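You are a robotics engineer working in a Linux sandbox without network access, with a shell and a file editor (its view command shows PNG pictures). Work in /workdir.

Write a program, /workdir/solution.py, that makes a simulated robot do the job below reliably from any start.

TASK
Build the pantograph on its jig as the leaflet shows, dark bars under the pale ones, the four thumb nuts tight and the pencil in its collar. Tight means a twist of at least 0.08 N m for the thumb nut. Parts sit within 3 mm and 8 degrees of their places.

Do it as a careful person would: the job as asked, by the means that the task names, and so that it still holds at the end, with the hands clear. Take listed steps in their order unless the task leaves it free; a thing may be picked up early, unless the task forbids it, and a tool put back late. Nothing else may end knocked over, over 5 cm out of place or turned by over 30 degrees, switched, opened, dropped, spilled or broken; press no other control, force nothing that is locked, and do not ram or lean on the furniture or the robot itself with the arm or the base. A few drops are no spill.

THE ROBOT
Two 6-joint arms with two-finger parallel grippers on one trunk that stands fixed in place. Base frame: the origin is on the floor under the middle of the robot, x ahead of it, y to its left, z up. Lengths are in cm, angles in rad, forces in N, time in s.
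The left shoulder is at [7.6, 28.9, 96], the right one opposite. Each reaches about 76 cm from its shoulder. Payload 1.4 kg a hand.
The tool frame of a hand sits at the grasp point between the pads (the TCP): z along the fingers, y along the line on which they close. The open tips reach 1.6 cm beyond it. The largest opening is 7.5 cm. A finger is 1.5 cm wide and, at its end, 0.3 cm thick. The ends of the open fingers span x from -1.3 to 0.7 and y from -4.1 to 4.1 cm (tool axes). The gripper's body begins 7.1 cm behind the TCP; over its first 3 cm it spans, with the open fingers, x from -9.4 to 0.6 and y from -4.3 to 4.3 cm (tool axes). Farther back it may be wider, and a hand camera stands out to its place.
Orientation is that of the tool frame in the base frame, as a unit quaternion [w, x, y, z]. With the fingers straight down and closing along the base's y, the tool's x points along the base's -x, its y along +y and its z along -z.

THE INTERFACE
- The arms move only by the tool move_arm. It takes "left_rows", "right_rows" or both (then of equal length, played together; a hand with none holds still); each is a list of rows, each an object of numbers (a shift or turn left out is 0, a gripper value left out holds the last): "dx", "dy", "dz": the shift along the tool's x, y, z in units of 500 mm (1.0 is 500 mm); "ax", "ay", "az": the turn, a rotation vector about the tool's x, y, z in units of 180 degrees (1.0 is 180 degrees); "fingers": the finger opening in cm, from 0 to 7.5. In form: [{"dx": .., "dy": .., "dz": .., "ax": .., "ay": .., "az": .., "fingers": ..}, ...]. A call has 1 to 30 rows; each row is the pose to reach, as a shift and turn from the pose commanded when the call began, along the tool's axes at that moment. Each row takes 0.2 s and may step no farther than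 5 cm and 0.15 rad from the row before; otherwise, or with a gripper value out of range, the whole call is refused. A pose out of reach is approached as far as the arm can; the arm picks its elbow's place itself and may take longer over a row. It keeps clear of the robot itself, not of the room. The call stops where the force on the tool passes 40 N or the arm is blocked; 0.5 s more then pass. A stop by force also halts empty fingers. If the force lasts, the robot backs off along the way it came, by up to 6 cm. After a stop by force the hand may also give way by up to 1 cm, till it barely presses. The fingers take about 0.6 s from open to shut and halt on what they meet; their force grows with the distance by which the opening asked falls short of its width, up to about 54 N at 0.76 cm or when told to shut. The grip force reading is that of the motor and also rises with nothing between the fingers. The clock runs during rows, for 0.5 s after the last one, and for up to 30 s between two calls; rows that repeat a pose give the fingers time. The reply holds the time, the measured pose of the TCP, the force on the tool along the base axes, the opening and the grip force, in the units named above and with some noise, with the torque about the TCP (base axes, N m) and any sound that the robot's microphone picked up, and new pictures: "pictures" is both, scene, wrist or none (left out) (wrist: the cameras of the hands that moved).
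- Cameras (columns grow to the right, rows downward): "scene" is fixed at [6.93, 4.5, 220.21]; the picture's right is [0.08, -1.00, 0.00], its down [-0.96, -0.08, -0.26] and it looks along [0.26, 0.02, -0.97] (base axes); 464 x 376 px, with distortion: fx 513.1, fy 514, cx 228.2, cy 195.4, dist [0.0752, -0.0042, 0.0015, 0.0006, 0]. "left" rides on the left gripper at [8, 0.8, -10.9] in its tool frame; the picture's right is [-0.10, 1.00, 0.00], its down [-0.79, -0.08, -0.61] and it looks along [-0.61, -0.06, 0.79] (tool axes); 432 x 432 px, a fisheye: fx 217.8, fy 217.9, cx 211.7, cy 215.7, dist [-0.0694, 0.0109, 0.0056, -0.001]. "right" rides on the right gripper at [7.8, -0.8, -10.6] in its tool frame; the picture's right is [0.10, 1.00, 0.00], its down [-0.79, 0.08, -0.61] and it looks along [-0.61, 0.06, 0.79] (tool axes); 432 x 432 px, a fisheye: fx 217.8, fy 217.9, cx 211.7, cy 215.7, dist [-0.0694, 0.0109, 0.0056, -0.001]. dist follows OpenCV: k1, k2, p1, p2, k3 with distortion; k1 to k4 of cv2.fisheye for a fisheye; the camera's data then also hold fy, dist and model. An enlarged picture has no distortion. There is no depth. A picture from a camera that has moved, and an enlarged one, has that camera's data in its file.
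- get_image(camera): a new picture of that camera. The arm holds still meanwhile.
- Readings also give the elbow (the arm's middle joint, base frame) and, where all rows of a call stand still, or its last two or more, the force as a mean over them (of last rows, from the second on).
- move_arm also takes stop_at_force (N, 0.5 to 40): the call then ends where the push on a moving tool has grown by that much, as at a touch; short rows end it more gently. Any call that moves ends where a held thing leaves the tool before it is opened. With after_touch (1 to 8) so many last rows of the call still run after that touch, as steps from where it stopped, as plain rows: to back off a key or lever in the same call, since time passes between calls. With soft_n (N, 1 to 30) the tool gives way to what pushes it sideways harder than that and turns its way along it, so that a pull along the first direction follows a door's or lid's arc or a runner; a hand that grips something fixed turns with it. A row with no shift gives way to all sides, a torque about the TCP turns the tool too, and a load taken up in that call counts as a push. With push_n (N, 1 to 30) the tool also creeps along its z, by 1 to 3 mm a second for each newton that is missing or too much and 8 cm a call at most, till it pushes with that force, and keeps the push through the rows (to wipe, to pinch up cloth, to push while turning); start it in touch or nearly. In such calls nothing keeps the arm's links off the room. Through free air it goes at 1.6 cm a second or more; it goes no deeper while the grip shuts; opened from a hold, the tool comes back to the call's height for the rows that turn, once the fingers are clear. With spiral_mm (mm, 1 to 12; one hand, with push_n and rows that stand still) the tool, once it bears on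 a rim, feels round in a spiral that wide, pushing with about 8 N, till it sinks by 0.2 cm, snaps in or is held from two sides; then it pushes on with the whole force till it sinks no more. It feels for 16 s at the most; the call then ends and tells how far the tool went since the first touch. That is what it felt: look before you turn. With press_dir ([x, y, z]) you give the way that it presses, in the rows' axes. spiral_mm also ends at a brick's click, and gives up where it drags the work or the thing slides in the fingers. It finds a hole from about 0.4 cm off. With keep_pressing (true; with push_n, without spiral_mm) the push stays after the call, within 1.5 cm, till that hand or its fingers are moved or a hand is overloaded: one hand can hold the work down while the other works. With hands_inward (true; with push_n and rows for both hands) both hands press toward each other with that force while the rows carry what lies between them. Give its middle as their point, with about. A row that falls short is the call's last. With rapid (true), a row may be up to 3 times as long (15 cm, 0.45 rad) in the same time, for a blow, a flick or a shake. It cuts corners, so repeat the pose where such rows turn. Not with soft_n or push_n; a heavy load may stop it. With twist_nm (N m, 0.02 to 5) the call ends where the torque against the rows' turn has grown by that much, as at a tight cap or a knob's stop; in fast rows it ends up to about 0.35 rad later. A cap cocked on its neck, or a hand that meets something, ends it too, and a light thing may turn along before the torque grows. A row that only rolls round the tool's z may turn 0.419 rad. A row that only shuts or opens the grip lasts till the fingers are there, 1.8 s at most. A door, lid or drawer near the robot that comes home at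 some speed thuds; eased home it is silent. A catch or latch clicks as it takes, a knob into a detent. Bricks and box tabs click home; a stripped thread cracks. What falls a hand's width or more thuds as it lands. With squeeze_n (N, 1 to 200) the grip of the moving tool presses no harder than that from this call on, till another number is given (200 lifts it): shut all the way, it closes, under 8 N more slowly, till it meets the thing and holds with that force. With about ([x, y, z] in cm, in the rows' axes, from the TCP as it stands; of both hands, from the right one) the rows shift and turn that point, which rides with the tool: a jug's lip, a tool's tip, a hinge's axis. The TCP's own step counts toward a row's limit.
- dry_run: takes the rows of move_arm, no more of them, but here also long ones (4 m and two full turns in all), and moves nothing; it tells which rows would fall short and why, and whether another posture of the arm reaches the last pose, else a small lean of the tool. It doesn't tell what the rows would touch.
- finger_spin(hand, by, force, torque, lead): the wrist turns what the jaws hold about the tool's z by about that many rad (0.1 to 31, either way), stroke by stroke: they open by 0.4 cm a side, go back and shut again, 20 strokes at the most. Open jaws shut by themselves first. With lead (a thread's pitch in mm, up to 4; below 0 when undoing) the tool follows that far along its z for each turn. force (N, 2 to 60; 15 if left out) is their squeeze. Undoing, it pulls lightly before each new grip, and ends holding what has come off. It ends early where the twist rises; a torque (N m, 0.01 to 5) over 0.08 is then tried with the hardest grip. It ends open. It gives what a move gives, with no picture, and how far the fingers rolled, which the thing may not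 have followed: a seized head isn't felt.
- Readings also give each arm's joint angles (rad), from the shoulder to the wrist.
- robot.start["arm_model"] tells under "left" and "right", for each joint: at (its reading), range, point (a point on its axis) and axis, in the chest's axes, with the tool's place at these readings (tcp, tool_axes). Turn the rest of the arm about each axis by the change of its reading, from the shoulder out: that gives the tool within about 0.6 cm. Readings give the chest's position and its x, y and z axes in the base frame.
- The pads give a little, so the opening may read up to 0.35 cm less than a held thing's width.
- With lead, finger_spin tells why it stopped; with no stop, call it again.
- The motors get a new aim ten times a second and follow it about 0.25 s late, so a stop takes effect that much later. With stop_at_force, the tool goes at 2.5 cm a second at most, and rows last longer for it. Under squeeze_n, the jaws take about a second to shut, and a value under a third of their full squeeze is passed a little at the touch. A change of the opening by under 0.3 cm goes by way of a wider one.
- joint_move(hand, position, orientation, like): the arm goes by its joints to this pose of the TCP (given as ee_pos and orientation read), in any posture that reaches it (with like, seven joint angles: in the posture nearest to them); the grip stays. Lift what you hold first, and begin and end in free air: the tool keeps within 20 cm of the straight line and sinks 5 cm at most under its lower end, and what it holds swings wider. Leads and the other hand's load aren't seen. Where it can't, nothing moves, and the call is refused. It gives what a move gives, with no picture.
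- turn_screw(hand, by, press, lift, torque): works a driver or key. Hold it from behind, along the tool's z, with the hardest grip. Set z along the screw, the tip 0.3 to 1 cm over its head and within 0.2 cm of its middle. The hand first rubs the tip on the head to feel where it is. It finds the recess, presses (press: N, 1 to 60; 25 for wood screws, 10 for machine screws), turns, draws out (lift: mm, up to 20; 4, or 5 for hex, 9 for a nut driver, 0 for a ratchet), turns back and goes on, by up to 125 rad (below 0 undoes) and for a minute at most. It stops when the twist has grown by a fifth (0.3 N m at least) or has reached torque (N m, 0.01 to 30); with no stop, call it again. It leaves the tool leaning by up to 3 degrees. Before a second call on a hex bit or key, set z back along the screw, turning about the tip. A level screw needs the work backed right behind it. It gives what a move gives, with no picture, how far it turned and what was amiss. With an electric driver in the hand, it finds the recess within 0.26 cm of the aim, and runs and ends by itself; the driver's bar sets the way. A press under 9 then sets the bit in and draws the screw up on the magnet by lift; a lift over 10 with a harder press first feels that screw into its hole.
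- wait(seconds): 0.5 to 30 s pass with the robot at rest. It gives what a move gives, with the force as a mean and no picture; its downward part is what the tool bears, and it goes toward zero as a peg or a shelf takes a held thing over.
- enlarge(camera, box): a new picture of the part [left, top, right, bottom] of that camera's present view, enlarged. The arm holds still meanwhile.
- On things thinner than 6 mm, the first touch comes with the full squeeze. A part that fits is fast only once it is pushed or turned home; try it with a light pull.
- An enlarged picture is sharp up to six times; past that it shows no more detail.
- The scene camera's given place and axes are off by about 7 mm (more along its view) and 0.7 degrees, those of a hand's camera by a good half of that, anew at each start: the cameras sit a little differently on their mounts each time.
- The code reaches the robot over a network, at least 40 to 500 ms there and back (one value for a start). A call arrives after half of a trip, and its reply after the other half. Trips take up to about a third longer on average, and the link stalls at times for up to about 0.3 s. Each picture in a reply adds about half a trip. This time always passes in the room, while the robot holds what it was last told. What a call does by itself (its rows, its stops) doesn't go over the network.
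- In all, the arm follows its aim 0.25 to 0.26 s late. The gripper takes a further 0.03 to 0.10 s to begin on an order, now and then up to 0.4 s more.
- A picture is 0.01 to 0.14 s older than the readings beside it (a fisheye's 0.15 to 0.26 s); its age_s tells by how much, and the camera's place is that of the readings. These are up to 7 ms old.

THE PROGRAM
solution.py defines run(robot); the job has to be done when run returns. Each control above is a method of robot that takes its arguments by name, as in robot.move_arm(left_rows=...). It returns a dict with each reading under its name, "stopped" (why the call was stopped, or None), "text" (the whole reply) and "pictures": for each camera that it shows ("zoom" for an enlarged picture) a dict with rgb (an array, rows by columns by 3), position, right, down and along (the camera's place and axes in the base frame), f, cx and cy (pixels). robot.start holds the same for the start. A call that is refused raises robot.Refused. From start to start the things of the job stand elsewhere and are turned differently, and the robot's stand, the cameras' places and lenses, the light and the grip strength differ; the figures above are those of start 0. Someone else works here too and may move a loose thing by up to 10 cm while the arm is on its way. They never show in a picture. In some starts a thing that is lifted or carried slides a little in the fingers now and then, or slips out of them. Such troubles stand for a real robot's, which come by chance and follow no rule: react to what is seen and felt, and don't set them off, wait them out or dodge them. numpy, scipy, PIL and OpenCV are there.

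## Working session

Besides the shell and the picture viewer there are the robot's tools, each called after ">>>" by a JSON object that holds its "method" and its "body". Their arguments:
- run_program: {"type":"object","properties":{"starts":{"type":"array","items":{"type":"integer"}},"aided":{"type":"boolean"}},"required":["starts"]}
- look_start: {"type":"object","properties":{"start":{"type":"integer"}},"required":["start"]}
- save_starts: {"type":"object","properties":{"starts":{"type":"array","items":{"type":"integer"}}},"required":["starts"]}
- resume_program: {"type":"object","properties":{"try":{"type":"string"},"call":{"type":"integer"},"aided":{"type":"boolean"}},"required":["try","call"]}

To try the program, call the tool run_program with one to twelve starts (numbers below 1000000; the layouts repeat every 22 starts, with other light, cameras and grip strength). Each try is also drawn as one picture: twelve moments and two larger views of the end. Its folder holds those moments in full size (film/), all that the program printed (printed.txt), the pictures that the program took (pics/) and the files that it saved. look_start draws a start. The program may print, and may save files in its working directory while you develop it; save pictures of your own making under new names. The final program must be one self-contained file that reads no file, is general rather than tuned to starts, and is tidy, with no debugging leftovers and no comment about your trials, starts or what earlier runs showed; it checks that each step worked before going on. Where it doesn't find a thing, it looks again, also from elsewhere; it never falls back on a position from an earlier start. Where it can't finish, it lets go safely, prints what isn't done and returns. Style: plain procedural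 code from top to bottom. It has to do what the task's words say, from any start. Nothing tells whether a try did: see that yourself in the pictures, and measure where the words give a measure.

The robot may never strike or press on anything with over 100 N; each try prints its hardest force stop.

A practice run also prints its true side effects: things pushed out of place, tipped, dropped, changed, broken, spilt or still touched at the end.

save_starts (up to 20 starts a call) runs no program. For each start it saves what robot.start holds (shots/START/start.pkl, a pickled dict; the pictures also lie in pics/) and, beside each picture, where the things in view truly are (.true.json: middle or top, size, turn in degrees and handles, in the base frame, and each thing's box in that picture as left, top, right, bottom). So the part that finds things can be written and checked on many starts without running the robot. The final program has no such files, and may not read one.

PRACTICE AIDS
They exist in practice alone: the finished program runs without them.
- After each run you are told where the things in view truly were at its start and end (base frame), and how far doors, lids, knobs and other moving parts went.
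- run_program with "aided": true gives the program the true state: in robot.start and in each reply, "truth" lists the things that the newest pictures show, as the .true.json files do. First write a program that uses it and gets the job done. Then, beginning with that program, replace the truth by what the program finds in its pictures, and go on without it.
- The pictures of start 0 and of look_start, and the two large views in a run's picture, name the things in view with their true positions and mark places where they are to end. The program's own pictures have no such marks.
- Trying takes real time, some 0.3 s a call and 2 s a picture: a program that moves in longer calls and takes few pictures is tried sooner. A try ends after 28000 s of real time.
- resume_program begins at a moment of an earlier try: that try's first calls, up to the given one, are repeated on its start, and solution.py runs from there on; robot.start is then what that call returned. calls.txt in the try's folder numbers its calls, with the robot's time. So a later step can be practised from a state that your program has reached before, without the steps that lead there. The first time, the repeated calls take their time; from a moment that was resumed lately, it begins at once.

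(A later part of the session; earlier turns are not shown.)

>>> {"method": "run_program", "body": {"starts": [238,194,172,40,171,37,44,45,51,54], "aided": true}}

```text
start 238: the program ran to its end; ended at 288 s after 150 calls; force stops 0; side effects: none; picture: runs/027_start238/film.png
truly, at the start (base frame, cm): pantograph jig middle [50.7, -3.0, 76.5], turned -90.0 degrees; pivot post middle [63.2, -30.6, 76.3], turned 132.0 degrees; pivot post middle [41.7, -27.2, 76.3], turned 141.0 degrees; pivot post middle [32.0, -36.8, 76.3], turned -144.0 degrees; pivot post middle [39.9, -37.6, 76.3], turned 40.0 degrees; long dark bar middle [51.3, 27.0, 75.7], turned -32.0 degrees; short dark bar middle [56.7, 35.4, 75.7], turned -32.0 degrees; short pale bar middle [48.6, 22.8, 75.7], turned -32.0 degrees; long pale bar middle [54.0, 31.2, 76.4], turned -32.0 degrees; red pencil stub middle [55.7, -31.1, 78.7], turned 115.0 degrees; thumb nut middle [35.2, 1.0, 74.7], turned -58.0 degrees; thumb nut middle [37.6, -25.8, 74.7], turned 88.0 degrees; thumb nut middle [75.5, -34.5, 74.7], turned -123.0 degrees; thumb nut middle [35.8, -7.5, 74.7], turned -161.0 degrees; address label middle [54.2, 54.5, 81.5], turned -90.0 degrees; bar rest middle [52.7, 29.1, 74.7], turned -122.0 degrees
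truly, at the end (base frame, cm): pantograph jig middle [50.7, -3.0, 76.5], turned -90.0 degrees; pivot post middle [63.2, -30.6, 76.3], turned 132.0 degrees; pivot post middle [41.7, -27.2, 76.3], turned 141.0 degrees; pivot post middle [32.0, -36.8, 76.3], turned -144.0 degrees; pivot post middle [39.9, -37.6, 76.3], turned 40.0 degrees; long dark bar middle [51.3, 27.0, 75.7], turned -32.0 degrees; short dark bar middle [56.7, 35.4, 75.7], turned -32.0 degrees; short pale bar middle [48.6, 22.8, 75.7], turned -32.0 degrees; long pale bar middle [54.0, 31.2, 76.4], turned -32.0 degrees; red pencil stub middle [55.7, -31.1, 78.7], turned 115.0 degrees; thumb nut middle [32.7, -2.1, 74.7], turned -160.0 degrees; thumb nut middle [37.6, -25.8, 74.7], turned 88.0 degrees; thumb nut middle [32.2, 10.7, 74.7], turned -62.0 degrees; thumb nut middle [35.8, -7.5, 74.7], turned -161.0 degrees; address label middle [54.2, 54.5, 81.5], turned -90.0 degrees; bar rest middle [52.7, 29.1, 74.7], turned -122.0 degrees
Trouble: nut 2 isn't where it was

start 194: the program ran to its end; ended at 320 s after 147 calls; force stops 0; side effects: none; picture: runs/027_start194/film.png
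truly, at the start (base frame, cm): pantograph jig middle [50.7, -3.0, 76.5], turned -90.0 degrees; pivot post middle [63.2, -30.6, 76.3], turned 132.0 degrees; pivot post middle [41.7, -27.2, 76.3], turned 141.0 degrees; pivot post middle [32.0, -36.8, 76.3], turned -144.0 degrees; pivot post middle [39.9, -37.6, 76.3], turned 40.0 degrees; long dark bar middle [51.3, 27.0, 75.7], turned -32.0 degrees; short dark bar middle [56.7, 35.4, 75.7], turned -32.0 degrees; short pale bar middle [48.6, 22.8, 75.7], turned -32.0 degrees; long pale bar middle [54.0, 31.2, 76.4], turned -32.0 degrees; red pencil stub middle [55.7, -31.1, 78.7], turned 115.0 degrees; thumb nut middle [35.2, 1.0, 74.7], turned -58.0 degrees; thumb nut middle [37.6, -25.8, 74.7], turned 88.0 degrees; thumb nut middle [75.5, -34.5, 74.7], turned -123.0 degrees; thumb nut middle [35.8, -7.5, 74.7], turned -161.0 degrees; pencil block middle [55.7, -31.2, 76.0], turned 115.0 degrees; bar rest middle [52.7, 29.1, 74.7], turned -122.0 degrees
truly, at the end (base frame, cm): pantograph jig middle [50.7, -3.0, 76.5], turned -90.0 degrees; pivot post middle [63.2, -30.6, 76.3], turned 132.0 degrees; pivot post middle [41.7, -27.2, 76.3], turned 141.0 degrees; pivot post middle [32.0, -36.8, 76.3], turned -144.0 degrees; pivot post middle [39.9, -37.6, 76.3], turned 40.0 degrees; long dark bar middle [51.3, 27.0, 75.7], turned -32.0 degrees; short dark bar middle [56.7, 35.4, 75.7], turned -32.0 degrees; short pale bar middle [48.6, 22.8, 75.7], turned -32.0 degrees; long pale bar middle [54.0, 31.2, 76.4], turned -32.0 degrees; red pencil stub middle [55.7, -31.1, 78.7], turned 115.0 degrees; thumb nut middle [31.8, 0.1, 74.7], turned -169.0 degrees; thumb nut middle [37.6, -25.8, 74.7], turned 88.0 degrees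; thumb nut middle [31.6, 10.0, 74.7], turned -74.0 degrees; thumb nut middle [35.8, -7.5, 74.7], turned -161.0 degrees; address label middle [54.2, 54.5, 81.5], turned -90.0 degrees; bar rest middle [52.7, 29.1, 74.7], turned -122.0 degrees

start 172: the program ran to its end; ended at 350 s after 149 calls; force stops 0; side effects: none; picture: runs/027_start172/film.png
truly, at the start (base frame, cm): pantograph jig middle [50.7, -3.0, 76.5], turned -90.0 degrees; pivot post middle [63.2, -30.6, 76.3], turned 132.0 degrees; pivot post middle [41.7, -27.2, 76.3], turned 141.0 degrees; pivot post middle [32.0, -36.8, 76.3], turned -144.0 degrees; pivot post middle [39.9, -37.6, 76.3], turned 40.0 degrees; long dark bar middle [51.3, 27.0, 75.7], turned -32.0 degrees; short dark bar middle [56.7, 35.4, 75.7], turned -32.0 degrees; short pale bar middle [48.6, 22.8, 75.7], turned -32.0 degrees; long pale bar middle [54.0, 31.2, 76.4], turned -32.0 degrees; red pencil stub middle [55.7, -31.1, 78.7], turned 115.0 degrees; thumb nut middle [35.2, 1.0, 74.7], turned -58.0 degrees; thumb nut middle [37.6, -25.8, 74.7], turned 88.0 degrees; thumb nut middle [75.5, -34.5, 74.7], turned -123.0 degrees; thumb nut middle [35.8, -7.5, 74.7], turned -161.0 degrees; pencil block middle [55.7, -31.2, 76.0], turned 115.0 degrees; bar rest middle [52.7, 29.1, 74.7], turned -122.0 degrees
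truly, at the end (base frame, cm): pantograph jig middle [50.7, -3.0, 76.5], turned -90.0 degrees; pivot post middle [63.2, -30.6, 76.3], turned 132.0 degrees; pivot post middle [41.7, -27.2, 76.3], turned 141.0 degrees; pivot post middle [32.0, -36.8, 76.3], turned -144.0 degrees; pivot post middle [39.9, -37.6, 76.3], turned 40.0 degrees; long dark bar middle [51.3, 27.0, 75.7], turned -32.0 degrees; short dark bar middle [56.7, 35.4, 75.7], turned -32.0 degrees; short pale bar middle [48.6, 22.8, 75.7], turned -32.0 degrees; long pale bar middle [54.0, 31.2, 76.4], turned -32.0 degrees; red pencil stub middle [55.7, -31.1, 78.7], turned 115.0 degrees; thumb nut middle [32.5, -1.7, 74.7], turned -6.0 degrees; thumb nut middle [37.6, -25.8, 74.7], turned 88.0 degrees; thumb nut middle [33.3, 6.1, 74.7], turned -77.0 degrees; thumb nut middle [35.8, -7.5, 74.7], turned -161.0 degrees; address label middle [54.2, 54.5, 81.5], turned -90.0 degrees; bar rest middle [52.7, 29.1, 74.7], turned -122.0 degrees

start 40: the program ran to its end; ended at 301 s after 142 calls; force stops 0; side effects: none; picture: runs/027_start40/film.png
truly, at the start (base frame, cm): pantograph jig middle [50.7, -3.0, 76.5], turned -90.0 degrees; pivot post middle [63.2, -30.6, 76.3], turned 132.0 degrees; pivot post middle [41.7, -27.2, 76.3], turned 141.0 degrees; pivot post middle [32.0, -36.8, 76.3], turned -144.0 degrees; pivot post middle [39.9, -37.6, 76.3], turned 40.0 degrees; long dark bar middle [51.3, 27.0, 75.7], turned -32.0 degrees; short dark bar middle [56.7, 35.4, 75.7], turned -32.0 degrees; short pale bar middle [48.6, 22.8, 75.7], turned -32.0 degrees; long pale bar middle [54.0, 31.2, 76.4], turned -32.0 degrees; red pencil stub middle [55.7, -31.1, 78.7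], turned 115.0 degrees; thumb nut middle [35.2, 1.0, 74.7], turned -58.0 degrees; thumb nut middle [37.6, -25.8, 74.7], turned 88.0 degrees; thumb nut middle [75.5, -34.5, 74.7], turned -123.0 degrees; thumb nut middle [35.8, -7.5, 74.7], turned -161.0 degrees; pencil block middle [55.7, -31.2, 76.0], turned 115.0 degrees; bar rest middle [52.7, 29.1, 74.7], turned -122.0 degrees
truly, at the end (base frame, cm): pantograph jig middle [50.7, -3.0, 76.5], turned -90.0 degrees; pivot post middle [63.2, -30.6, 76.3], turned 132.0 degrees; pivot post middle [41.7, -27.2, 76.3], turned 141.0 degrees; pivot post middle [32.0, -36.8, 76.3], turned -144.0 degrees; pivot post middle [39.9, -37.6, 76.3], turned 40.0 degrees; long dark bar middle [51.3, 27.0, 75.7], turned -32.0 degrees; short dark bar middle [56.7, 35.4, 75.7], turned -32.0 degrees; short pale bar middle [48.6, 22.8, 75.7], turned -32.0 degrees; long pale bar middle [54.0, 31.2, 76.4], turned -32.0 degrees; red pencil stub middle [55.7, -31.1, 78.7], turned 115.0 degrees; thumb nut middle [31.7, 2.3, 74.7], turned -158.0 degrees; thumb nut middle [37.6, -25.8, 74.7], turned 88.0 degrees; thumb nut middle [31.3, 10.6, 74.7], turned -81.0 degrees; thumb nut middle [35.8, -7.5, 74.7], turned -161.0 degrees; address label middle [54.2, 54.5, 81.5], turned -90.0 degrees; bar rest middle [52.7, 29.1, 74.7], turned -122.0 degrees

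start 171: the program ran to its end; ended at 283 s after 149 calls; force stops 0; side effects: none; picture: runs/027_start171/film.png
truly, at the start (base frame, cm): pantograph jig middle [52.4, -14.5, 76.5], turned -91.0 degrees; pivot post middle [38.1, -23.2, 76.3], turned -94.0 degrees; pivot post middle [57.2, -47.7, 76.3], turned 145.0 degrees; pivot post middle [68.7, -26.2, 76.3], turned -48.0 degrees; pivot post middle [42.4, -47.6, 76.3], turned -146.0 degrees; long dark bar middle [55.6, 20.5, 75.7], turned 24.0 degrees; short dark bar middle [51.6, 29.6, 75.7], turned 24.0 degrees; short pale bar middle [57.6, 15.9, 75.7], turned 24.0 degrees; long pale bar middle [53.6, 25.0, 76.4], turned 24.0 degrees; red pencil stub middle [66.6, -39.7, 78.7], turned 100.0 degrees; thumb nut middle [36.2, -17.2, 74.7], turned 1.0 degrees; thumb nut middle [53.6, -38.4, 74.7], turned -147.0 degrees; thumb nut middle [74.4, -38.0, 74.7], turned -179.0 degrees; thumb nut middle [65.0, -48.4, 74.7], turned -125.0 degrees; address label middle [59.2, 44.5, 81.5], turned -90.0 degrees; bar rest middle [54.6, 22.8, 74.7], turned -66.0 degrees
truly, at the end (base frame, cm): pantograph jig middle [52.4, -14.5, 76.5], turned -91.0 degrees; pivot post middle [38.1, -23.2, 76.3], turned -94.0 degrees; pivot post middle [57.2, -47.7, 76.3], turned 145.0 degrees; pivot post middle [68.7, -26.2, 76.3], turned -48.0 degrees; pivot post middle [42.4, -47.6, 76.3], turned -146.0 degrees; long dark bar middle [55.6, 20.5, 75.7], turned 24.0 degrees; short dark bar middle [51.6, 29.6, 75.7], turned 24.0 degrees; short pale bar middle [57.6, 15.9, 75.7], turned 24.0 degrees; long pale bar middle [53.6, 25.0, 76.4], turned 24.0 degrees; red pencil stub middle [65.6, -43.5, 78.7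], turned 89.0 degrees; thumb nut middle [36.2, -17.2, 74.7], turned 1.0 degrees; thumb nut middle [53.6, -38.4, 74.7], turned -147.0 degrees; thumb nut middle [37.0, -0.1, 74.7], turned 157.0 degrees; thumb nut middle [65.0, -48.4, 74.7], turned -125.0 degrees; address label middle [59.2, 44.5, 81.5], turned -90.0 degrees; bar rest middle [54.6, 22.8, 74.7], turned -66.0 degrees

start 37: the program ran to its end; ended at 250 s after 125 calls; force stops 0; side effects: none; picture: runs/027_start37/film.png
truly, at the start (base frame, cm): pantograph jig middle [55.7, 7.0, 76.5], turned -90.0 degrees; pivot post middle [40.2, 10.8, 76.3], turned 36.0 degrees; pivot post middle [47.6, -23.9, 76.3], turned 81.0 degrees; pivot post middle [50.9, -20.1, 76.3], turned -113.0 degrees; pivot post middle [42.0, -18.2, 76.3], turned -62.0 degrees; long dark bar middle [53.6, 39.2, 75.7], turned 11.0 degrees; short dark bar middle [51.8, 49.0, 75.7], turned 11.0 degrees; short pale bar middle [54.5, 34.3, 75.7], turned 11.0 degrees; long pale bar middle [52.7, 44.1, 76.4], turned 11.0 degrees; red pencil stub middle [61.2, -15.8, 78.7], turned 96.0 degrees; thumb nut middle [70.5, -23.5, 74.7], turned 66.0 degrees; thumb nut middle [72.7, -18.4, 74.7], turned 59.0 degrees; thumb nut middle [55.7, -18.5, 74.7], turned 18.0 degrees; thumb nut middle [40.6, 0.7, 74.7], turned 139.0 degrees; bar rest middle [53.1, 41.7, 74.7], turned -79.0 degrees
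truly, at the end (base frame, cm): pantograph jig middle [55.7, 7.0, 76.5], turned -90.0 degrees; pivot post middle [40.2, 10.8, 76.3], turned 36.0 degrees; pivot post middle [47.6, -23.9, 76.3], turned 81.0 degrees; pivot post middle [50.9, -20.1, 76.3], turned -113.0 degrees; pivot post middle [42.0, -18.2, 76.3], turned -62.0 degrees; long dark bar middle [53.6, 39.2, 75.7], turned 11.0 degrees; short dark bar middle [51.8, 49.0, 75.7], turned 11.0 degrees; short pale bar middle [54.5, 34.3, 75.7], turned 11.0 degrees; long pale bar middle [52.7, 44.1, 76.4], turned 11.0 degrees; red pencil stub middle [61.2, -15.8, 78.7], turned 96.0 degrees; thumb nut middle [70.5, -23.5, 74.7], turned 66.0 degrees; thumb nut middle [66.8, -16.8, 74.7], turned 58.0 degrees; thumb nut middle [55.7, -18.5, 74.7], turned 18.0 degrees; thumb nut middle [36.7, -0.1, 74.7], turned 85.0 degrees; bar rest middle [53.1, 41.7, 74.7], turned -79.0 degrees
Trouble: nut 2 isn't where it was

start 44: the program ran to its end; ended at 238 s after 128 calls; force stops 0; side effects: none; picture: runs/027_start44/film.png
truly, at the start (base frame, cm): pantograph jig middle [45.7, -3.0, 76.5], turned -90.0 degrees; pivot post middle [61.1, -36.0, 76.3], turned 0.0 degrees; pivot post middle [27.4, -21.7, 76.3], turned -33.0 degrees; pivot post middle [61.8, -16.8, 76.3], turned 169.0 degrees; pivot post middle [42.0, -26.7, 76.3], turned -129.0 degrees; long dark bar middle [39.1, 29.3, 75.7], turned 9.0 degrees; short dark bar middle [37.5, 39.2, 75.7], turned 9.0 degrees; short pale bar middle [40.0, 24.4, 75.7], turned 9.0 degrees; long pale bar middle [38.3, 34.2, 76.4], turned 9.0 degrees; red pencil stub middle [59.7, -26.3, 78.7], turned 117.0 degrees; thumb nut middle [30.1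, -8.2, 74.7], turned 99.0 degrees; thumb nut middle [33.5, -25.5, 74.7], turned -172.0 degrees; thumb nut middle [48.8, -29.0, 74.7], turned -79.0 degrees; thumb nut middle [30.0, -2.9, 74.7], turned -134.0 degrees; pencil block middle [59.7, -26.4, 76.0], turned 117.0 degrees; bar rest middle [38.7, 31.8, 74.7], turned -81.0 degrees
truly, at the end (base frame, cm): pantograph jig middle [45.7, -3.0, 76.5], turned -90.0 degrees; pivot post middle [61.1, -36.0, 76.3], turned 0.0 degrees; pivot post middle [27.4, -21.7, 76.3], turned -33.0 degrees; pivot post middle [61.8, -16.8, 76.3], turned 169.0 degrees; pivot post middle [42.0, -26.7, 76.3], turned -129.0 degrees; long dark bar middle [39.1, 29.3, 75.7], turned 9.0 degrees; short dark bar middle [37.5, 39.2, 75.7], turned 9.0 degrees; short pale bar middle [40.0, 24.4, 75.7], turned 9.0 degrees; long pale bar middle [38.3, 34.2, 76.4], turned 9.0 degrees; thumb nut middle [30.1, -8.2, 74.7], turned 99.0 degrees; thumb nut middle [33.5, -25.5, 74.7], turned -172.0 degrees; thumb nut middle [28.2, 0.6, 74.7], turned -98.0 degrees; thumb nut middle [30.0, -2.9, 74.7], turned -134.0 degrees; bar rest middle [38.7, 31.8, 74.7], turned -81.0 degrees; address label middle [49.2, 54.5, 81.5], turned -90.0 degrees; label feeder middle [51.8, 54.5, 77.7], turned -90.0 degrees
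Trouble: nut 0 isn't where it was

start 45: the program ran to its end; ended at 282 s after 133 calls; force stops 0; side effects: none; picture: runs/027_start45/film.png
truly, at the start (base frame, cm): pantograph jig middle [40.7, -3.0, 76.5], turned -90.0 degrees; pivot post middle [25.5, -27.3, 76.3], turned -58.0 degrees; pivot post middle [47.8, -25.1, 76.3], turned 74.0 degrees; pivot post middle [29.2, -36.6, 76.3], turned 64.0 degrees; pivot post middle [48.8, -35.1, 76.3], turned -142.0 degrees; long dark bar middle [41.1, 26.1, 75.7], turned -12.0 degrees; short dark bar middle [43.2, 35.9, 75.7], turned -12.0 degrees; short pale bar middle [40.1, 21.3, 75.7], turned -12.0 degrees; long pale bar middle [42.2, 31.0, 76.4], turned -12.0 degrees; red pencil stub middle [60.5, -27.8, 78.7], turned 69.0 degrees; thumb nut middle [34.0, -30.3, 74.7], turned -115.0 degrees; thumb nut middle [23.5, -1.2, 74.7], turned 13.0 degrees; thumb nut middle [30.0, -25.5, 74.7], turned 39.0 degrees; thumb nut middle [42.3, -32.7, 74.7], turned -157.0 degrees; bar rest middle [41.7, 28.6, 74.7], turned -102.0 degrees; pencil block middle [60.5, -27.9, 76.0], turned 69.0 degrees
truly, at the end (base frame, cm): pantograph jig middle [40.7, -3.0, 76.5], turned -90.0 degrees; pivot post middle [25.5, -27.3, 76.3], turned -58.0 degrees; pivot post middle [47.8, -25.1, 76.3], turned 74.0 degrees; pivot post middle [29.2, -36.6, 76.3], turned 64.0 degrees; pivot post middle [48.8, -35.1, 76.3], turned -142.0 degrees; long dark bar middle [41.1, 26.1, 75.7], turned -12.0 degrees; short dark bar middle [43.2, 35.9, 75.7], turned -12.0 degrees; short pale bar middle [40.1, 21.3, 75.7], turned -12.0 degrees; long pale bar middle [42.2, 31.0, 76.4], turned -12.0 degrees; red pencil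 stub middle [60.5, -27.8, 78.7], turned 69.0 degrees; thumb nut middle [34.0, -30.3, 74.7], turned -115.0 degrees; thumb nut middle [23.5, -1.2, 74.7], turned 13.0 degrees; thumb nut middle [30.0, -25.5, 74.7], turned 39.0 degrees; thumb nut middle [25.9, -4.5, 74.7], turned 154.0 degrees; address label middle [44.2, 54.5, 81.5], turned -90.0 degrees; bar rest middle [41.7, 28.6, 74.7], turned -102.0 degrees
Trouble: nut 0 isn't where it was

start 51: the program ran to its end; ended at 306 s after 148 calls; force stops 0; side effects: none; picture: runs/027_start51/film.png
truly, at the start (base frame, cm): pantograph jig middle [40.5, -2.0, 76.5], turned 84.0 degrees; pivot post middle [43.7, -34.3, 76.3], turned 64.0 degrees; pivot post middle [23.2, -25.4, 76.3], turned 20.0 degrees; pivot post middle [51.9, -36.1, 76.3], turned 162.0 degrees; pivot post middle [56.9, -9.0, 76.3], turned -131.0 degrees; long dark bar middle [39.7, 26.0, 75.7], turned 0.0 degrees; short dark bar middle [39.7, 36.0, 75.7], turned 0.0 degrees; short pale bar middle [39.7, 21.0, 75.7], turned 0.0 degrees; long pale bar middle [34.7, 41.8, 75.0], turned 6.0 degrees; red pencil stub middle [64.4, -27.7, 78.7], turned 78.0 degrees; thumb nut middle [41.0, -28.0, 74.7], turned 68.0 degrees; thumb nut middle [22.6, -18.5, 74.7], turned -136.0 degrees; thumb nut middle [33.7, -35.5, 74.7], turned 70.0 degrees; thumb nut middle [28.0, -28.2, 74.7], turned 143.0 degrees; bar rest middle [39.7, 28.5, 74.7], turned -90.0 degrees; pencil block middle [64.4, -27.8, 76.0], turned 78.0 degrees
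truly, at the end (base frame, cm): pantograph jig middle [40.5, -2.0, 76.5], turned 83.0 degrees; pivot post middle [43.7, -34.3, 76.3], turned 64.0 degrees; pivot post middle [23.2, -25.4, 76.3], turned 20.0 degrees; pivot post middle [51.9, -36.1, 76.3], turned 162.0 degrees; pivot post middle [56.9, -9.0, 76.3], turned -131.0 degrees; long dark bar middle [39.7, 26.0, 75.7], turned 0.0 degrees; short dark bar middle [39.7, 36.0, 75.7], turned 0.0 degrees; short pale bar middle [39.7, 21.0, 75.7], turned 0.0 degrees; long pale bar middle [34.7, 41.8, 75.0], turned 6.0 degrees; red pencil stub middle [64.4, -27.7, 78.7], turned 78.0 degrees; thumb nut middle [25.6, 0.3, 74.7], turned 38.0 degrees; thumb nut middle [22.6, -18.5, 74.7], turned -136.0 degrees; thumb nut middle [33.7, -35.5, 74.7], turned 70.0 degrees; thumb nut middle [28.0, -28.2, 74.7], turned 143.0 degrees; address label middle [44.2, 54.5, 81.5], turned -90.0 degrees; bar rest middle [39.7, 28.5, 74.7], turned -90.0 degrees
Trouble: nut 0 isn't where it was

start 54: the program ran to its end; ended at 218 s after 122 calls; force stops 0; side effects: none; picture: runs/027_start54/film.png
truly, at the start (base frame, cm): pantograph jig middle [45.7, -3.0, 76.5], turned -90.0 degrees; pivot post middle [54.3, -36.1, 76.3], turned 42.0 degrees; pivot post middle [33.0, -31.7, 76.3], turned -53.0 degrees; pivot post middle [65.1, -34.3, 76.3], turned -60.0 degrees; pivot post middle [58.9, -34.8, 76.3], turned 132.0 degrees; long dark bar middle [50.3, 25.8, 75.7], turned 8.0 degrees; short dark bar middle [48.9, 35.7, 75.7], turned 8.0 degrees; short pale bar middle [51.0, 20.9, 75.7], turned 8.0 degrees; long pale bar middle [49.6, 30.8, 76.4], turned 8.0 degrees; red pencil stub middle [49.7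, -28.3, 78.7], turned 80.0 degrees; thumb nut middle [31.6, -25.1, 74.7], turned -138.0 degrees; thumb nut middle [30.7, -5.1, 74.7], turned 93.0 degrees; thumb nut middle [55.3, -40.0, 74.7], turned -84.0 degrees; thumb nut middle [37.9, -36.5, 74.7], turned -148.0 degrees; address label middle [49.2, 54.5, 81.5], turned -90.0 degrees; bar rest middle [50.0, 28.3, 74.7], turned -82.0 degrees
truly, at the end (base frame, cm): pantograph jig middle [45.7, -3.0, 76.5], turned -90.0 degrees; pivot post middle [54.3, -36.1, 76.3], turned 42.0 degrees; pivot post middle [33.0, -31.7, 76.3], turned -53.0 degrees; pivot post middle [65.1, -34.3, 76.3], turned -60.0 degrees; pivot post middle [58.9, -34.8, 76.3], turned 132.0 degrees; long dark bar middle [50.3, 25.8, 75.7], turned 8.0 degrees; short dark bar middle [48.9, 35.7, 75.7], turned 8.0 degrees; short pale bar middle [51.0, 20.9, 75.7], turned 8.0 degrees; long pale bar middle [49.6, 30.8, 76.4], turned 8.0 degrees; red pencil stub middle [49.7, -28.3, 78.7], turned 80.0 degrees; thumb nut middle [31.6, -25.1, 74.7], turned -138.0 degrees; thumb nut middle [30.7, -5.1, 74.7], turned 93.0 degrees; thumb nut middle [30.0, -0.5, 74.7], turned -113.0 degrees; thumb nut middle [37.9, -36.5, 74.7], turned -148.0 degrees; address label middle [49.2, 54.5, 81.5], turned -90.0 degrees; pencil block middle [49.7, -28.4, 76.0], turned 80.0 degrees
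Trouble: nut 0 isn't where it was
```

```bash
cd /workdir; ls runs | grep ^027; grep -hE 'FLIPPED|MENDED|PARKED|PLAN|PICKED|LAID|ASLANT|TROUBLE' runs/027_start*/say.txt | cut -c1-200 | head -120; cat e10.py
```

```text
027_start171
027_start172
027_start194
027_start238
027_start37
027_start40
027_start44
027_start45
027_start51
027_start54
[58 85s] PLAN nut 2 ('nut 2', 'left', 0) inf inf 0.0 0.0 True
[71 126s] PLAN nut 2 ('nut 2', 'right', 13) 7.5 4.0 54.0 54.0 False
[82 154s] PICKED lag [-0.1 -1.4 -0.7  0.5 -0.3 -0.3] F [2.2, -0.4, -1.4] w 2.05 [-0.129  1.352  0.707  0.204  1.5   -0.08 ] ([74.1, -37.8], [76.0, 77.4], -179.0, 1) [ 75.322 -37.47   75.972] 1.0
[92 171s] LAID ([37.4, 0.1], [74.0, 75.4], -132.0, 0)
[104 195s] ASLANT cost 1.6251591994557855
[113 209s] ASLANT ([37.6, 6.3], [74.0, 75.4], 166.0, 0)
[123 234s] PLAN nut 2 ('nut 2', 'right', 1) 0.2 0.0 8.0 8.0 True
[139 264s] PICKED lag [-0.2 -1.4 -0.5  0.2 -0.4 -0.3] F [1.4, 0.9, -0.7] w 2.05 [0.828 1.098 0.923 1.048 1.592 0.113] ([37.5, 6.1], [76.4, 77.8], 166.0, 1) [38.465  6.254 76.341] 1.0
[148 276s] LAID ([37.0, -0.1], [74.0, 75.4], 157.0, 0)
[71 157s] PLAN nut 3 ('nut 3', 'right', 18) 6.9 3.3 54.0 54.0 False
[83 191s] PICKED lag [-0.1 -1.4 -0.2  0.3 -0.3 -0.6] F [4.3, -0.9, -1.3] w 2.05 [-0.098  1.375  0.643  0.227  1.433 -0.097] ([75.3, -34.6], [76.2, 77.6], -122.0, 1) [ 75.811 -34.346  76.133] 1.0
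[93 212s] LAID ([33.3, 6.1], [74.0, 75.4], -77.0, 0)
[107 244s] ASLANT cost 1.9304332291135995
[116 263s] ASLANT ([31.0, 9.2], [74.0, 75.4], 42.0, 0)
[126 293s] PLAN nut 1 ('nut 1', 'right', 1) 0.4 0.0 8.0 8.0 True
[139 326s] PICKED lag [-0.1 -1.2 -0.9  0.6 -0.1 -0.1] F [1.1, 1.2, -2.1] w 2.07 [ 1.007  0.955  1.194  0.912  1.471 -0.595] ([30.8, 8.8], [76.3, 77.8], 42.0, 1) [31.353  8.762 76.306] 1.0
[148 342s] LAID ([32.5, -1.7], [74.0, 75.4], -6.0, 0)
[67 137s] PLAN nut 3 ('nut 3', 'right', 23) 6.6 3.0 54.0 54.0 False
[82 174s] PICKED lag [ 0.1 -1.5 -0.3  0.2  0.2  0.4] F [0.4, -0.1, -1.2] w 2.08 [-0.097  1.365  0.667  0.202  1.4   -0.126] ([75.3, -34.4], [76.2, 77.6], -123.0, 1) [ 75.64  -34.566  76.143] 1.0
[92 192s] LAID ([31.6, 10.0], [74.0, 75.4], -74.0, 0)
[105 219s] ASLANT cost 2.4141351484206752
[114 236s] ASLANT ([43.0, 2.5], [76.0, 77.4], -173.0, 0)
[125 270s] PLAN nut 2 ('nut 2', 'right', 1) 0.3 0.0 8.0 8.0 True
[137 297s] PICKED lag [-0.2 -1.3 -0.9  0.5 -0.4 -0.3] F [0.0, -0.1, -1.4] w 2.05 [0.712 1.086 0.859 1.082 1.569 0.005] ([42.8, 2.2], [78.3, 79.8], -173.0, 1) [42.802  1.939 78.282] 1.0
[146 312s] LAID ([31.8, 0.1], [74.0, 75.4], -169.0, 0)
[73 133s] PLAN nut 1 ('nut 1', 'right', 18) 6.7 3.1 54.0 54.0 False
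[86 164s] PICKED lag [-0.1 -1.7 -0.4  0.2 -0.3 -0.5] F [-0.5, 0.6, -2.4] w 1.91 [-0.089  1.362  0.674  0.217  1.463 -0.084] ([75.3, -34.4], [75.7, 77.1], -109.0, 1) [ 75.808 -34.373  75.734] 1.0
[96 181s] LAID ([32.2, 10.7], [74.0, 75.4], -62.0, 0)
[110 208s] ASLANT cost 2.9336251073622295
[119 222s] TROUBLE nut 2 isn't where it was
[119 222s] ASLANT ([35.4, 8.5], [74.0, 75.4], -145.0, 0)
[129 249s] PLAN nut 2 ('nut 2', 'left', 25) 0.4 0.1 12.0 12.0 True
[140 267s] PICKED lag [ 0.1 -1.  -0.4  0.1  0.3  0.2] F [0.9, -0.6, -0.9] w 1.95 [-0.627  0.542  1.93   0.475  1.542 -0.122] ([35.2, 8.7], [76.7, 78.2], -144.0, 1) [35.523  8.825 76.71 ] 1.0
[149 280s] LAID ([32.7, -2.1], [74.0, 75.4], -160.0, 0)
[58 98s] PLAN nut 2 ('nut 2', 'right', 17) 4.9 1.3 53.0 53.0 False
[64 132s] TROUBLE nut 2 isn't where it was
[74 158s] PLAN nut 2 ('nut 2', 'left', 0) inf inf 0.0 0.0 True
[86 182s] ASLANT cost 3.0993835779504724
[95 197s] ASLANT ([37.4, 0.6], [74.0, 75.4], 87.0, 0)
[104 215s] PLAN nut 1 ('nut 1', 'left', 1) 0.3 0.0 8.0 8.0 True
[115 233s] PICKED lag [ 0.1 -1.5 -0.  -0.   0.2  0.3] F [0.2, -1.1, -0.8] w 2.07 [-0.765  0.798  1.464  0.732  1.553 -0.059] ([37.2, 0.7], [76.6, 78.0], 87.0, 1) [37.606  0.916 76.601] 1.0
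[124 244s] LAID ([36.7, -0.1], [74.0, 75.4], 85.0, 0)
[64 119s] PLAN nut 1 ('nut 1', 'right', 23) 7.2 3.6 54.0 54.0 False
[78 156s] PICKED lag [ 0.2 -1.7  0.1  0.2  0.2  0.4] F [-0.1, 0.4, -0.9] w 2.08 [-0.13   1.443  0.518  0.303  1.264 -0.222] ([75.3, -34.6], [75.9, 77.4], -123.0, 1) [ 76.143 -34.953  76.094] 1.0
[88 175s] LAID ([31.3, 10.6], [74.0, 75.4], -81.0, 0)
[100 203s] ASLANT cost 2.0163813796617958
[109 220s] ASLANT ([42.8, 2.3], [76.0, 77.4], -157.0, 0)
[120 253s] PLAN nut 2 ('nut 2', 'right', 1) 0.2 0.0 8.0 8.0 True
[132 278s] PICKED lag [-0.1 -1.6 -0.3  0.6 -0.2 -0.1] F [1.8, 2.1, -1.5] w 1.95 [ 0.708  1.079  0.873  1.074  1.546 -0.086] ([42.9, 2.2], [78.2, 79.7], -157.0, 1) [43.132  1.8   78.2  ] 1.0
[141 293s] LAID ([31.7, 2.3], [74.0, 75.4], -158.0, 0)
[70 122s] FLIPPED right [-0.302  0.764  0.414  1.202  1.567 -0.003]
[71 123s] MENDED [-0.303  0.671  0.69   1.106  1.566 -0.002]
[74 132s] FLIPPED right [-0.302  0.774  0.375  1.222  1.567 -0.   ]
[75 138s] PARKED [-0.493 -0.072  1.998  1.243  1.552 -0.042] [-0.493 -0.075  2.     1.237  1.553 -0.048] t: 137.8
[75 138s] MENDED [-0.493 -0.072  1.998  1.243  1.552 -0.042]
[75 138s] PARKED [-0.493 -0.072  1.998  1.243  1.552 -0.042] [-0.493 -0.075  2.     1.237  1.553 -0.048]
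[87 154s] ASLANT cost 2.119962835155971
[96 170s] TROUBLE nut 0 isn't where it was
[96 170s] ASLANT ([36.9, 1.7], [76.0, 77.4], -124.0, 0)
[105 192s] PLAN nut 0 ('nut 0', 'right', 1) 0.2 0.0 8.0 8.0 True
[118 218s] PICKED lag [-0.2 -0.9 -1.   0.6 -0.3 -0.3] F [-0.9, -0.6, -1.1] w 2.05 [ 0.784  0.818  1.351  0.847  1.529 -0.024] ([36.6, 1.5], [78.6, 80.1], -124.0, 1) [37.494  1.009 78.609] 1.0
[127 231s] LAID ([28.2, 0.6], [74.0, 75.4], -98.0, 0)
[74 153s] FLIPPED left [ 0.302  0.774  0.382  1.22   1.574 -0.   ]
[75 154s] MENDED [ 0.303  0.648  0.685  1.092  1.576 -0.   ]
[78 164s] FLIPPED left [ 0.301  0.745  0.428  1.196  1.573 -0.002]
[79 169s] PARKED [ 0.49  -0.06   1.995  1.258  1.599  0.037] [ 0.494 -0.062  1.995  1.252  1.599  0.042] t: 168.8
[79 169s] MENDED [ 0.49  -0.06   1.995  1.258  1.599  0.037]
[79 169s] PARKED [ 0.49  -0.06   1.995  1.258  1.599  0.037] [ 0.494 -0.062  1.995  1.252  1.599  0.042]
[91 188s] ASLANT cost 1.9129402538010785
[100 205s] TROUBLE nut 0 isn't where it was
[100 205s] ASLANT ([36.2, 0.4], [76.0, 77.4], 148.0, 0)
[109 228s] PLAN nut 0 ('nut 0', 'right', 1) 0.2 0.0 8.0 8.0 True
[123 259s] PICKED lag [-0.1 -1.  -0.7  0.4 -0.1 -0.1] F [0.9, 1.1, -1.2] w 1.98 [0.765 0.801 1.379 0.869 1.543 0.031] ([36.0, 0.5], [78.7, 80.1], 149.0, 0) [37.076  1.032 78.666] 1.0
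[132 274s] LAID ([25.9, -4.5], [74.0, 75.4], 154.0, 0)
[91 180s] FLIPPED left [0.304 0.776 0.374 1.216 1.579 0.002]
[92 181s] MENDED [0.305 0.649 0.674 1.094 1.58  0.002]
[95 190s] FLIPPED left [0.3   0.778 0.424 1.212 1.573 0.003]
[96 196s] PARKED [ 0.501 -0.073  1.992  1.194  1.589  0.099] [ 0.503 -0.068  1.988  1.197  1.587  0.1  ] t: 195.7
[96 196s] MENDED [ 0.501 -0.073  1.992  1.194  1.589  0.099]
[96 196s] PARKED [ 0.501 -0.073  1.992  1.194  1.589  0.099] [ 0.503 -0.068  1.988  1.197  1.587  0.1  ]
[108 215s] ASLANT cost 1.8359982862397546
[117 230s] TROUBLE nut 0 isn't where it was
[117 230s] ASLANT ([32.9, 2.9], [76.0, 77.4], 35.0, 0)
[126 255s] PLAN nut 0 ('nut 0', 'right', 25) 0.4 0.0 12.0 12.0 True
[138 283s] PICKED lag [-0.1 -1.  -0.8  0.5 -0.3 -0.3] F [0.2, -0.1, -2.4] w 1.96 [ 0.883  0.67   1.617  0.615  1.508 -0.049] ([32.7, 2.8], [78.6, 80.1], 34.0, 1) [32.018  2.469 78.606] 1.0
[147 298s] LAID ([25.6, 0.3], [74.0, 75.4], 38.0, 0)
[64 108s] FLIPPED left [ 0.301  0.768  0.392  1.205  1.57  -0.002]
[65 109s] MENDED [ 0.302  0.66   0.657  1.112  1.57  -0.002]
[68 118s] FLIPPED left [0.301 0.781 0.372 1.223 1.572 0.   ]
[69 124s] PARKED [ 0.471 -0.08   2.005  1.211  1.549  0.099] [ 0.472 -0.084  2.005  1.203  1.544  0.1  ] t: 123.7
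[69 124s] MENDED [ 0.471 -0.08   2.005  1.211  1.549  0.099]
[69 124s] PARKED [ 0.471 -0.08   2.005  1.211  1.549  0.099] [ 0.472 -0.084  2.005  1.203  1.544  0.1  ]
[81 142s] ASLANT cost 59.995880521037066
[91 159s] TROUBLE nut 0 isn't where it was
[91 159s] ASLANT ([27.6, -0.8], [74.0, 75.4], -125.0, 0)
[99 174s] PLAN nut 0 ('nut 0', 'left', 1) 0.2 0.0 8.0 8.0 True
[112 199s] PICKED lag [ 0.1 -1.1 -0.8  0.5  0.3  0.3] F [0.3, -0.6, -1.0] w 1.95 [-0.982  0.614  1.798  0.567  1.574  0.053] ([27.3, -0.5], [76.5, 78.0], -125.0, 1) [27.36 -0.11 76.54] 1.0
[121 210s] LAID ([30.0, -0.5], [74.0, 75.4], -113.0, 0)


# ---- DEV: flipped elbow, aslant nut, far nut
def one(n, until_upright=False):
    for _ in range(5):
        if n not in things: take_stock()
        p = plan_move(n, where('jig') @ seat_of(things[n]['kind'], ('base',)))
        say('PLAN', n, p['key'], round(p['cost'], 1), round(p['to_grip'], 1), np.degrees(lean(where(n) @ p['grip'])).round(), np.degrees(lean(p['grip'])).round(), p['stop'] is None)
        cell['used'].update([n, p['key']])
        if p['to_grip'] > 15 and shift_block(n): continue
        if np.isinf(p['cost']): return
        if attempt(pick, p['hand'], n, p['grip'], p['cost']):
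            say('PICKED', state(p['hand']), arms[p['hand']]['joints'], truth_near(things[n]['kind'], where(n)[:3, 3]), where(n)[:3, 3], np.degrees(np.pi - lean(where(n))).round())
            attempt(lay_down, p['hand'], p['stop']); say('LAID', truth_near('nut', where(p['hand'])[:3, 3])); return
        clear_hands(); take_stock()
def flip(hand):
    park(hand); s = 1 if hand == 'left' else -1
    q = np.array([0.3 * s, 0.75, 0.45, 1.2, np.pi / 2, 0]); follow(hand, [arms[hand]['joints'], q])
    q = q + np.array([0, .5, -1, .5, 0, 0]) * 0.33; T = arms[hand]['base'] @ chain(q)[0]; x, y, z, w = Rotation.from_matrix(T[:3, :3]).as_quat().tolist()
    r = cell['robot'].joint_move(hand=hand, position=T[:3, 3].tolist(), orientation=[w, x, y, z], like=np.insert(mirrored(hand, q), 2, 0).tolist())
    arms[hand]['aim'] = q; take_readings(r); say('FLIPPED', hand, arms[hand]['joints'])
def build():
    d = lambda n: min(norm(where(n)[:2, 3] - arms[h]['base'][:2, 3]) for h in HANDS)
    nuts = [n for n in things if n.startswith('nut')]
    if max(map(d, nuts)) > 64: one(max(nuts, key=d))
    else:
        hand = HANDS[int(cell['robot'].start['pictures']['left']['rgb'].sum()) % 2]
        if attempt(flip, hand): arms[hand]['adrift'] = True; attempt(aim_anew, hand); say('MENDED', arms[hand]['joints'])
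        if attempt(flip, hand):
            attempt(park, hand); say('PARKED', arms[hand]['joints'], arms[hand]['aim'], [l for l in LOG if l['k'] == 'call'][-1]['r']['text'][:300]); clear_hands(); say('MENDED', arms[hand]['joints'])
            attempt(park, hand); say('PARKED', arms[hand]['joints'], arms[hand]['aim'])
    n = min(nuts, key=lambda n: abs(d(n) - 46)); hand = nearer_hand(where(n)[:3, 3]); grip = pinch((0, 0, .35), 0, np.radians(16))
    cost, turn = best_stance(hand, 'nut', where(n), grip, surroundings(n, where(n)))
    if attempt(pick, hand, n, turn @ grip, cost):
        maps = surroundings(n, pose()); opts = [(best_stance(hand, 'nut', T, where(hand, n), maps)[0], k, T) for k, T in enumerate(itertools.islice(resting_places(n, RESTS['nut'][2:3]), 40))]
        say('ASLANT cost', min(opts)[0]); attempt(lay_down, hand, min(opts)[2]); say('ASLANT', truth_near('nut', where(hand)[:3, 3]))
        if n in things: forget(n)
        clear_hands(); one(n)
    cell['mounted'].update(dict.fromkeys(STEPS, 0)); cell['tight'].add(0)
```

```bash
cd /workdir; wc -l src/*; diff -ru tmp/src_025 src | head -300
```

```text
   44 src/00_head.py
  133 src/10_geometry.py
  167 src/20_shapes.py
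  133 src/30_fit.py
  226 src/40_belief.py
  171 src/45_move.py
  129 src/50_look.py
  253 src/55_find.py
  243 src/60_plan.py
  386 src/70_work.py
   89 src/90_run.py
 1974 total
diff -ru tmp/src_025/20_shapes.py src/20_shapes.py
--- tmp/src_025/20_shapes.py	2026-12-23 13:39:35.911882651 +0000
+++ src/20_shapes.py	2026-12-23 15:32:59.172679354 +0000
@@ -161,7 +161,7 @@
 
 # The poses in which a part rests on a level surface: upright, on its side (along x), aslant and upside down.
 RESTS = {"post": [pose(), twist([-1.3, 0, 0.785, 0, np.pi / 2, 0])],
-         "nut": [pose(), twist([-0.95, 0, 1.1, 0, np.pi / 2, 0]), twist([-0.8, 0, 0.587, 0, 0.995, 0]),
+         "nut": [pose(), twist([-0.95, 0, 1.1, 0, np.pi / 2, 0]), twist([-0.75, 0, 0.56, 0, 0.91, 0]),
                  twist([0, 0, NUT, 0, np.pi, 0])],
          "pencil": [twist([-4.8, 0, 0.375, 0, np.pi / 2, 0])],
          **{kind: [pose()] for kind in ("jig", "pencil in block", *BARS)}}
diff -ru tmp/src_025/40_belief.py src/40_belief.py
--- tmp/src_025/40_belief.py	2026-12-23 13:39:35.911822870 +0000
+++ src/40_belief.py	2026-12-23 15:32:59.162692599 +0000
@@ -41,6 +41,16 @@
                        -np.arcsin(R[1, 2]), np.arctan2(R[1, 0], R[1, 1])]
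 
 
+def bent(q, least=0.4):
+    """Joint angles for nearly the same pose, within the end stops and with the elbow safely short of straight."""
+    return np.clip(q + max(least - q[2], 0) * np.array([0, -0.5, 1, -0.5, 0, 0]), *END_STOPS)
+
+
+def mirrored(hand, q):
+    """Turns the joint angles that the robot reads into those of the chain, and back."""
+    return STRAIGHT + (q - STRAIGHT) * ([-1, 1, 1, 1, -1, -1] if hand == "left" else 1)
+
+
 def leeway(q):
     """How far the joints are from their limits; below zero a pose is out of reach."""
     return min((q - LIMITS[0]).min(), (LIMITS[1] - q).min())
@@ -172,8 +182,7 @@
 
 def read_joints(reply, hand, base):
     """The joints' readings, refined by the finer reading of the tool's pose."""
-    mirror = [-1, 1, 1, 1, -1, -1] if hand == "left" else 1
-    q = STRAIGHT + (np.delete(reply[hand + "_joint angles"], 2) - STRAIGHT) * mirror
+    q = mirrored(hand, np.delete(reply[hand + "_joint angles"], 2))
     T, twists, _ = chain(q)
     weights = np.array([0.08, 0.08, 0.08, 0.8, 0.8, 0.8])
     J = weights[:, None] * (adjoint(shift(*-T[:3, 3])) @ twists)
diff -ru tmp/src_025/45_move.py src/45_move.py
--- tmp/src_025/45_move.py	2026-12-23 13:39:35.911865961 +0000
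+++ src/45_move.py	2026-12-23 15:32:59.171069652 +0000
@@ -20,7 +20,7 @@
     arm, rows = arms[hand], []
     last, longest = arm["aim"], 3 if options.get("rapid") else 1
     for q, fingers in aims:
-        q = np.clip(q, *END_STOPS)
+        q = bent(q)
         poses = [chain(last + (q - last) * k / 4)[0] for k in range(5)]
         steps = np.array([difference(b, a) for a, b in zip(poses, poses[1:])]) * 4 / longest
         count = 1 + int(max(norm(steps[:, :3], axis=1).max() / 4.5, norm(steps[:, 3:], axis=1).max() / 0.14))
@@ -40,18 +40,25 @@
             arm.update(aim=arm["joints"], adrift=True)
             expect(foreseen, reply["stopped"] or "a pose is out of reach")
             break
+        if abs(arm["aim"] - arm["joints"]).max() > 0.22 and not arm["adrift"]:
+            arm["adrift"] = True
+            raise Mishap("the arm hasn't followed")
     return reply
 
 
 def aim_anew(hand):
-    """After a stop the robot's aim isn't known exactly; this sets it to where the arm is. For free air only."""
+    """After a stop the robot's aim isn't known and the elbow may be overstretched; this mends both, in free air."""
     arm = arms[hand]
     if arm["adrift"]:
-        x, y, z, w = Rotation.from_matrix(chain(arm["joints"])[0][:3, :3]).as_quat().tolist()
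-        reply = cell["robot"].joint_move(hand=hand, position=arm["readings"][hand + "_ee_pos"],
-                                         orientation=[w, x, y, z], like=arm["readings"][hand + "_joint angles"])
-        arm.update(aim=arm["joints"], adrift=False)
+        q = bent(arm["joints"], 0.7)
+        T = arm["base"] @ chain(q)[0]
+        x, y, z, w = Rotation.from_matrix(T[:3, :3]).as_quat().tolist()
+        reply = cell["robot"].joint_move(hand=hand, position=T[:3, 3].tolist(), orientation=[w, x, y, z],
+                                         like=np.insert(mirrored(hand, q), 2, 0).tolist())
+        arm.update(aim=q, adrift=False)
         take_readings(reply)
+        if reply["stopped"]:
+            arm.update(aim=arm["joints"], adrift=True)
 
 
 def follow(hand, path, fingers=None, touching=False, **options):
@@ -135,7 +142,7 @@
         for chosen in itertools.product((0, 1), repeat=6):
             step = np.linalg.lstsq(J * chosen, error, rcond=1e-9)[0] * chosen
             cost = norm(error - J @ step) ** 2 + norm(J * chosen * JUMP) ** 2 * 0.4
-            if cost < best:
+            if cost < best and abs(step[:4]).max() < 0.2:
                 best, change = cost, step
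         if abs(error).max() < 1 or change is None or attempt == tries:
             break
diff -ru tmp/src_025/55_find.py src/55_find.py
--- tmp/src_025/55_find.py	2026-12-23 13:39:35.911910331 +0000
+++ src/55_find.py	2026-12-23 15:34:07.478301077 +0000
@@ -141,12 +141,13 @@
         return bedded(kind, eye, place, yaws, 0)
     ground = TABLE + BOARD * on_board(onto_level(eye, place, TABLE + BOARD + height))
     foot = onto_level(eye, place, ground + height) - [0, 0, height]
-    poses = []
+    found = []
     for rest in RESTS[kind]:
-        turns = range(0, 360, 30) if abs(rest[2, 2]) < 0.9 else (0, 30, 60) if kind == "post" else (0,)
-        poses += [upright(foot, yaw + np.radians(turn)) @ rest for turn in turns]
-    doubt = spread(50, 50, 0.02, 0.2, 0.2, 10)
-    return [(T, along_axes(T, doubt), 0.08 * (abs(T[2, 2]) < 0.9) - 0.03 * (T[2, 2] < -0.9)) for T in poses]
+        lying = abs(rest[2, 2]) < 0.9
+        doubt = along_axes(rest, spread(50, 50, 0.02, 0.2, 4 if lying and kind == "nut" else 0.2, 10))
+        found += [(upright(foot, yaw + np.radians(turn)) @ rest, doubt, 0.08 * lying - 0.03 * (rest[2, 2] < -0.9))
+                  for turn in (range(0, 360, 30) if lying else (0, 30, 60) if kind == "post" else (0,))]
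+    return found
 
 
 def suppose(hand, name, kind, T, doubt):
@@ -159,14 +160,24 @@
     tell(name, hand + " camera", frame, on_the_line)
 
 
+def bore_met(pic, frame):
+    """The share of a nut's bore that is dark in a picture, if the nut has this pose in the camera's frame."""
+    end = NUT if inv(frame)[2, 3] > 0 else 0
+    rings = project(pic, apply(frame, [circle(0.22, end), circle(0.47, end)]))
+    inside, outside = sample(smooth_colours(pic), rings)[..., 0]
+    return np.mean(inside < 0.8 * outside)
+
+
 def identify(hand, name, kind, place, yaw):
     """Takes a close look at a patch and, if it is the thing, keeps that in the belief."""
     earlier, pics, fits = things.get(name), None, []
     for T, doubt, handicap in guesses(kind, where(hand + " camera")[:3, 3], place, yaw):
         suppose(hand, name, kind, T, doubt)
         pics = pics or pictures_of(hand, name)
-        fits.append((match(hand, name, pics)[0] - handicap, T, doubt))
-    share, T, doubt = max(fits, key=lambda option: option[0], default=(0, None, None))
+        met, lesson = match(hand, name, pics)
+        bore = bore_met(pics[0], where(name, hand + " camera") @ twist(lesson[2])) if pics and kind == "nut" else 0
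+        fits.append((met - handicap + 0.2 * bore, met - handicap, T, doubt))
+    _, share, T, doubt = max(fits, key=lambda option: option[0], default=(0, 0, None, None))
     if share > 0.48:
         suppose(hand, name, kind, T, doubt)
         if observe(hand, name, pics, (0,)):
diff -ru tmp/src_025/60_plan.py src/60_plan.py
--- tmp/src_025/60_plan.py	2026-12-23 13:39:35.911962081 +0000
+++ src/60_plan.py	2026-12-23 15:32:59.171357312 +0000
@@ -214,7 +214,7 @@
         vias = [backed(hand, U, top - U[2, 3], back * (norm(U[:2, 3] - arm["base"][:2, 3]) > 30 + back))
                 for U in (start, T)]
         a, b = (joints_for(hand, via) for via in vias)
-        swing = list(np.linspace(*np.clip([a, b], *END_STOPS), 2 + int(abs(b - a).max() / 0.08)))
+        swing = list(np.linspace(bent(a), bent(b), 2 + int(abs(b - a).max() / 0.08)))
         room = min(headroom(apply(tool_at(hand, q, np.zeros(6)), points), heights) for q in swing)
         cost = rise + 0.5 * back + 100 * max(1.5 - room, 0) + 300 * max(-min(leeway(a), leeway(b)), 0)
         routes.append((cost, vias, swing))
```

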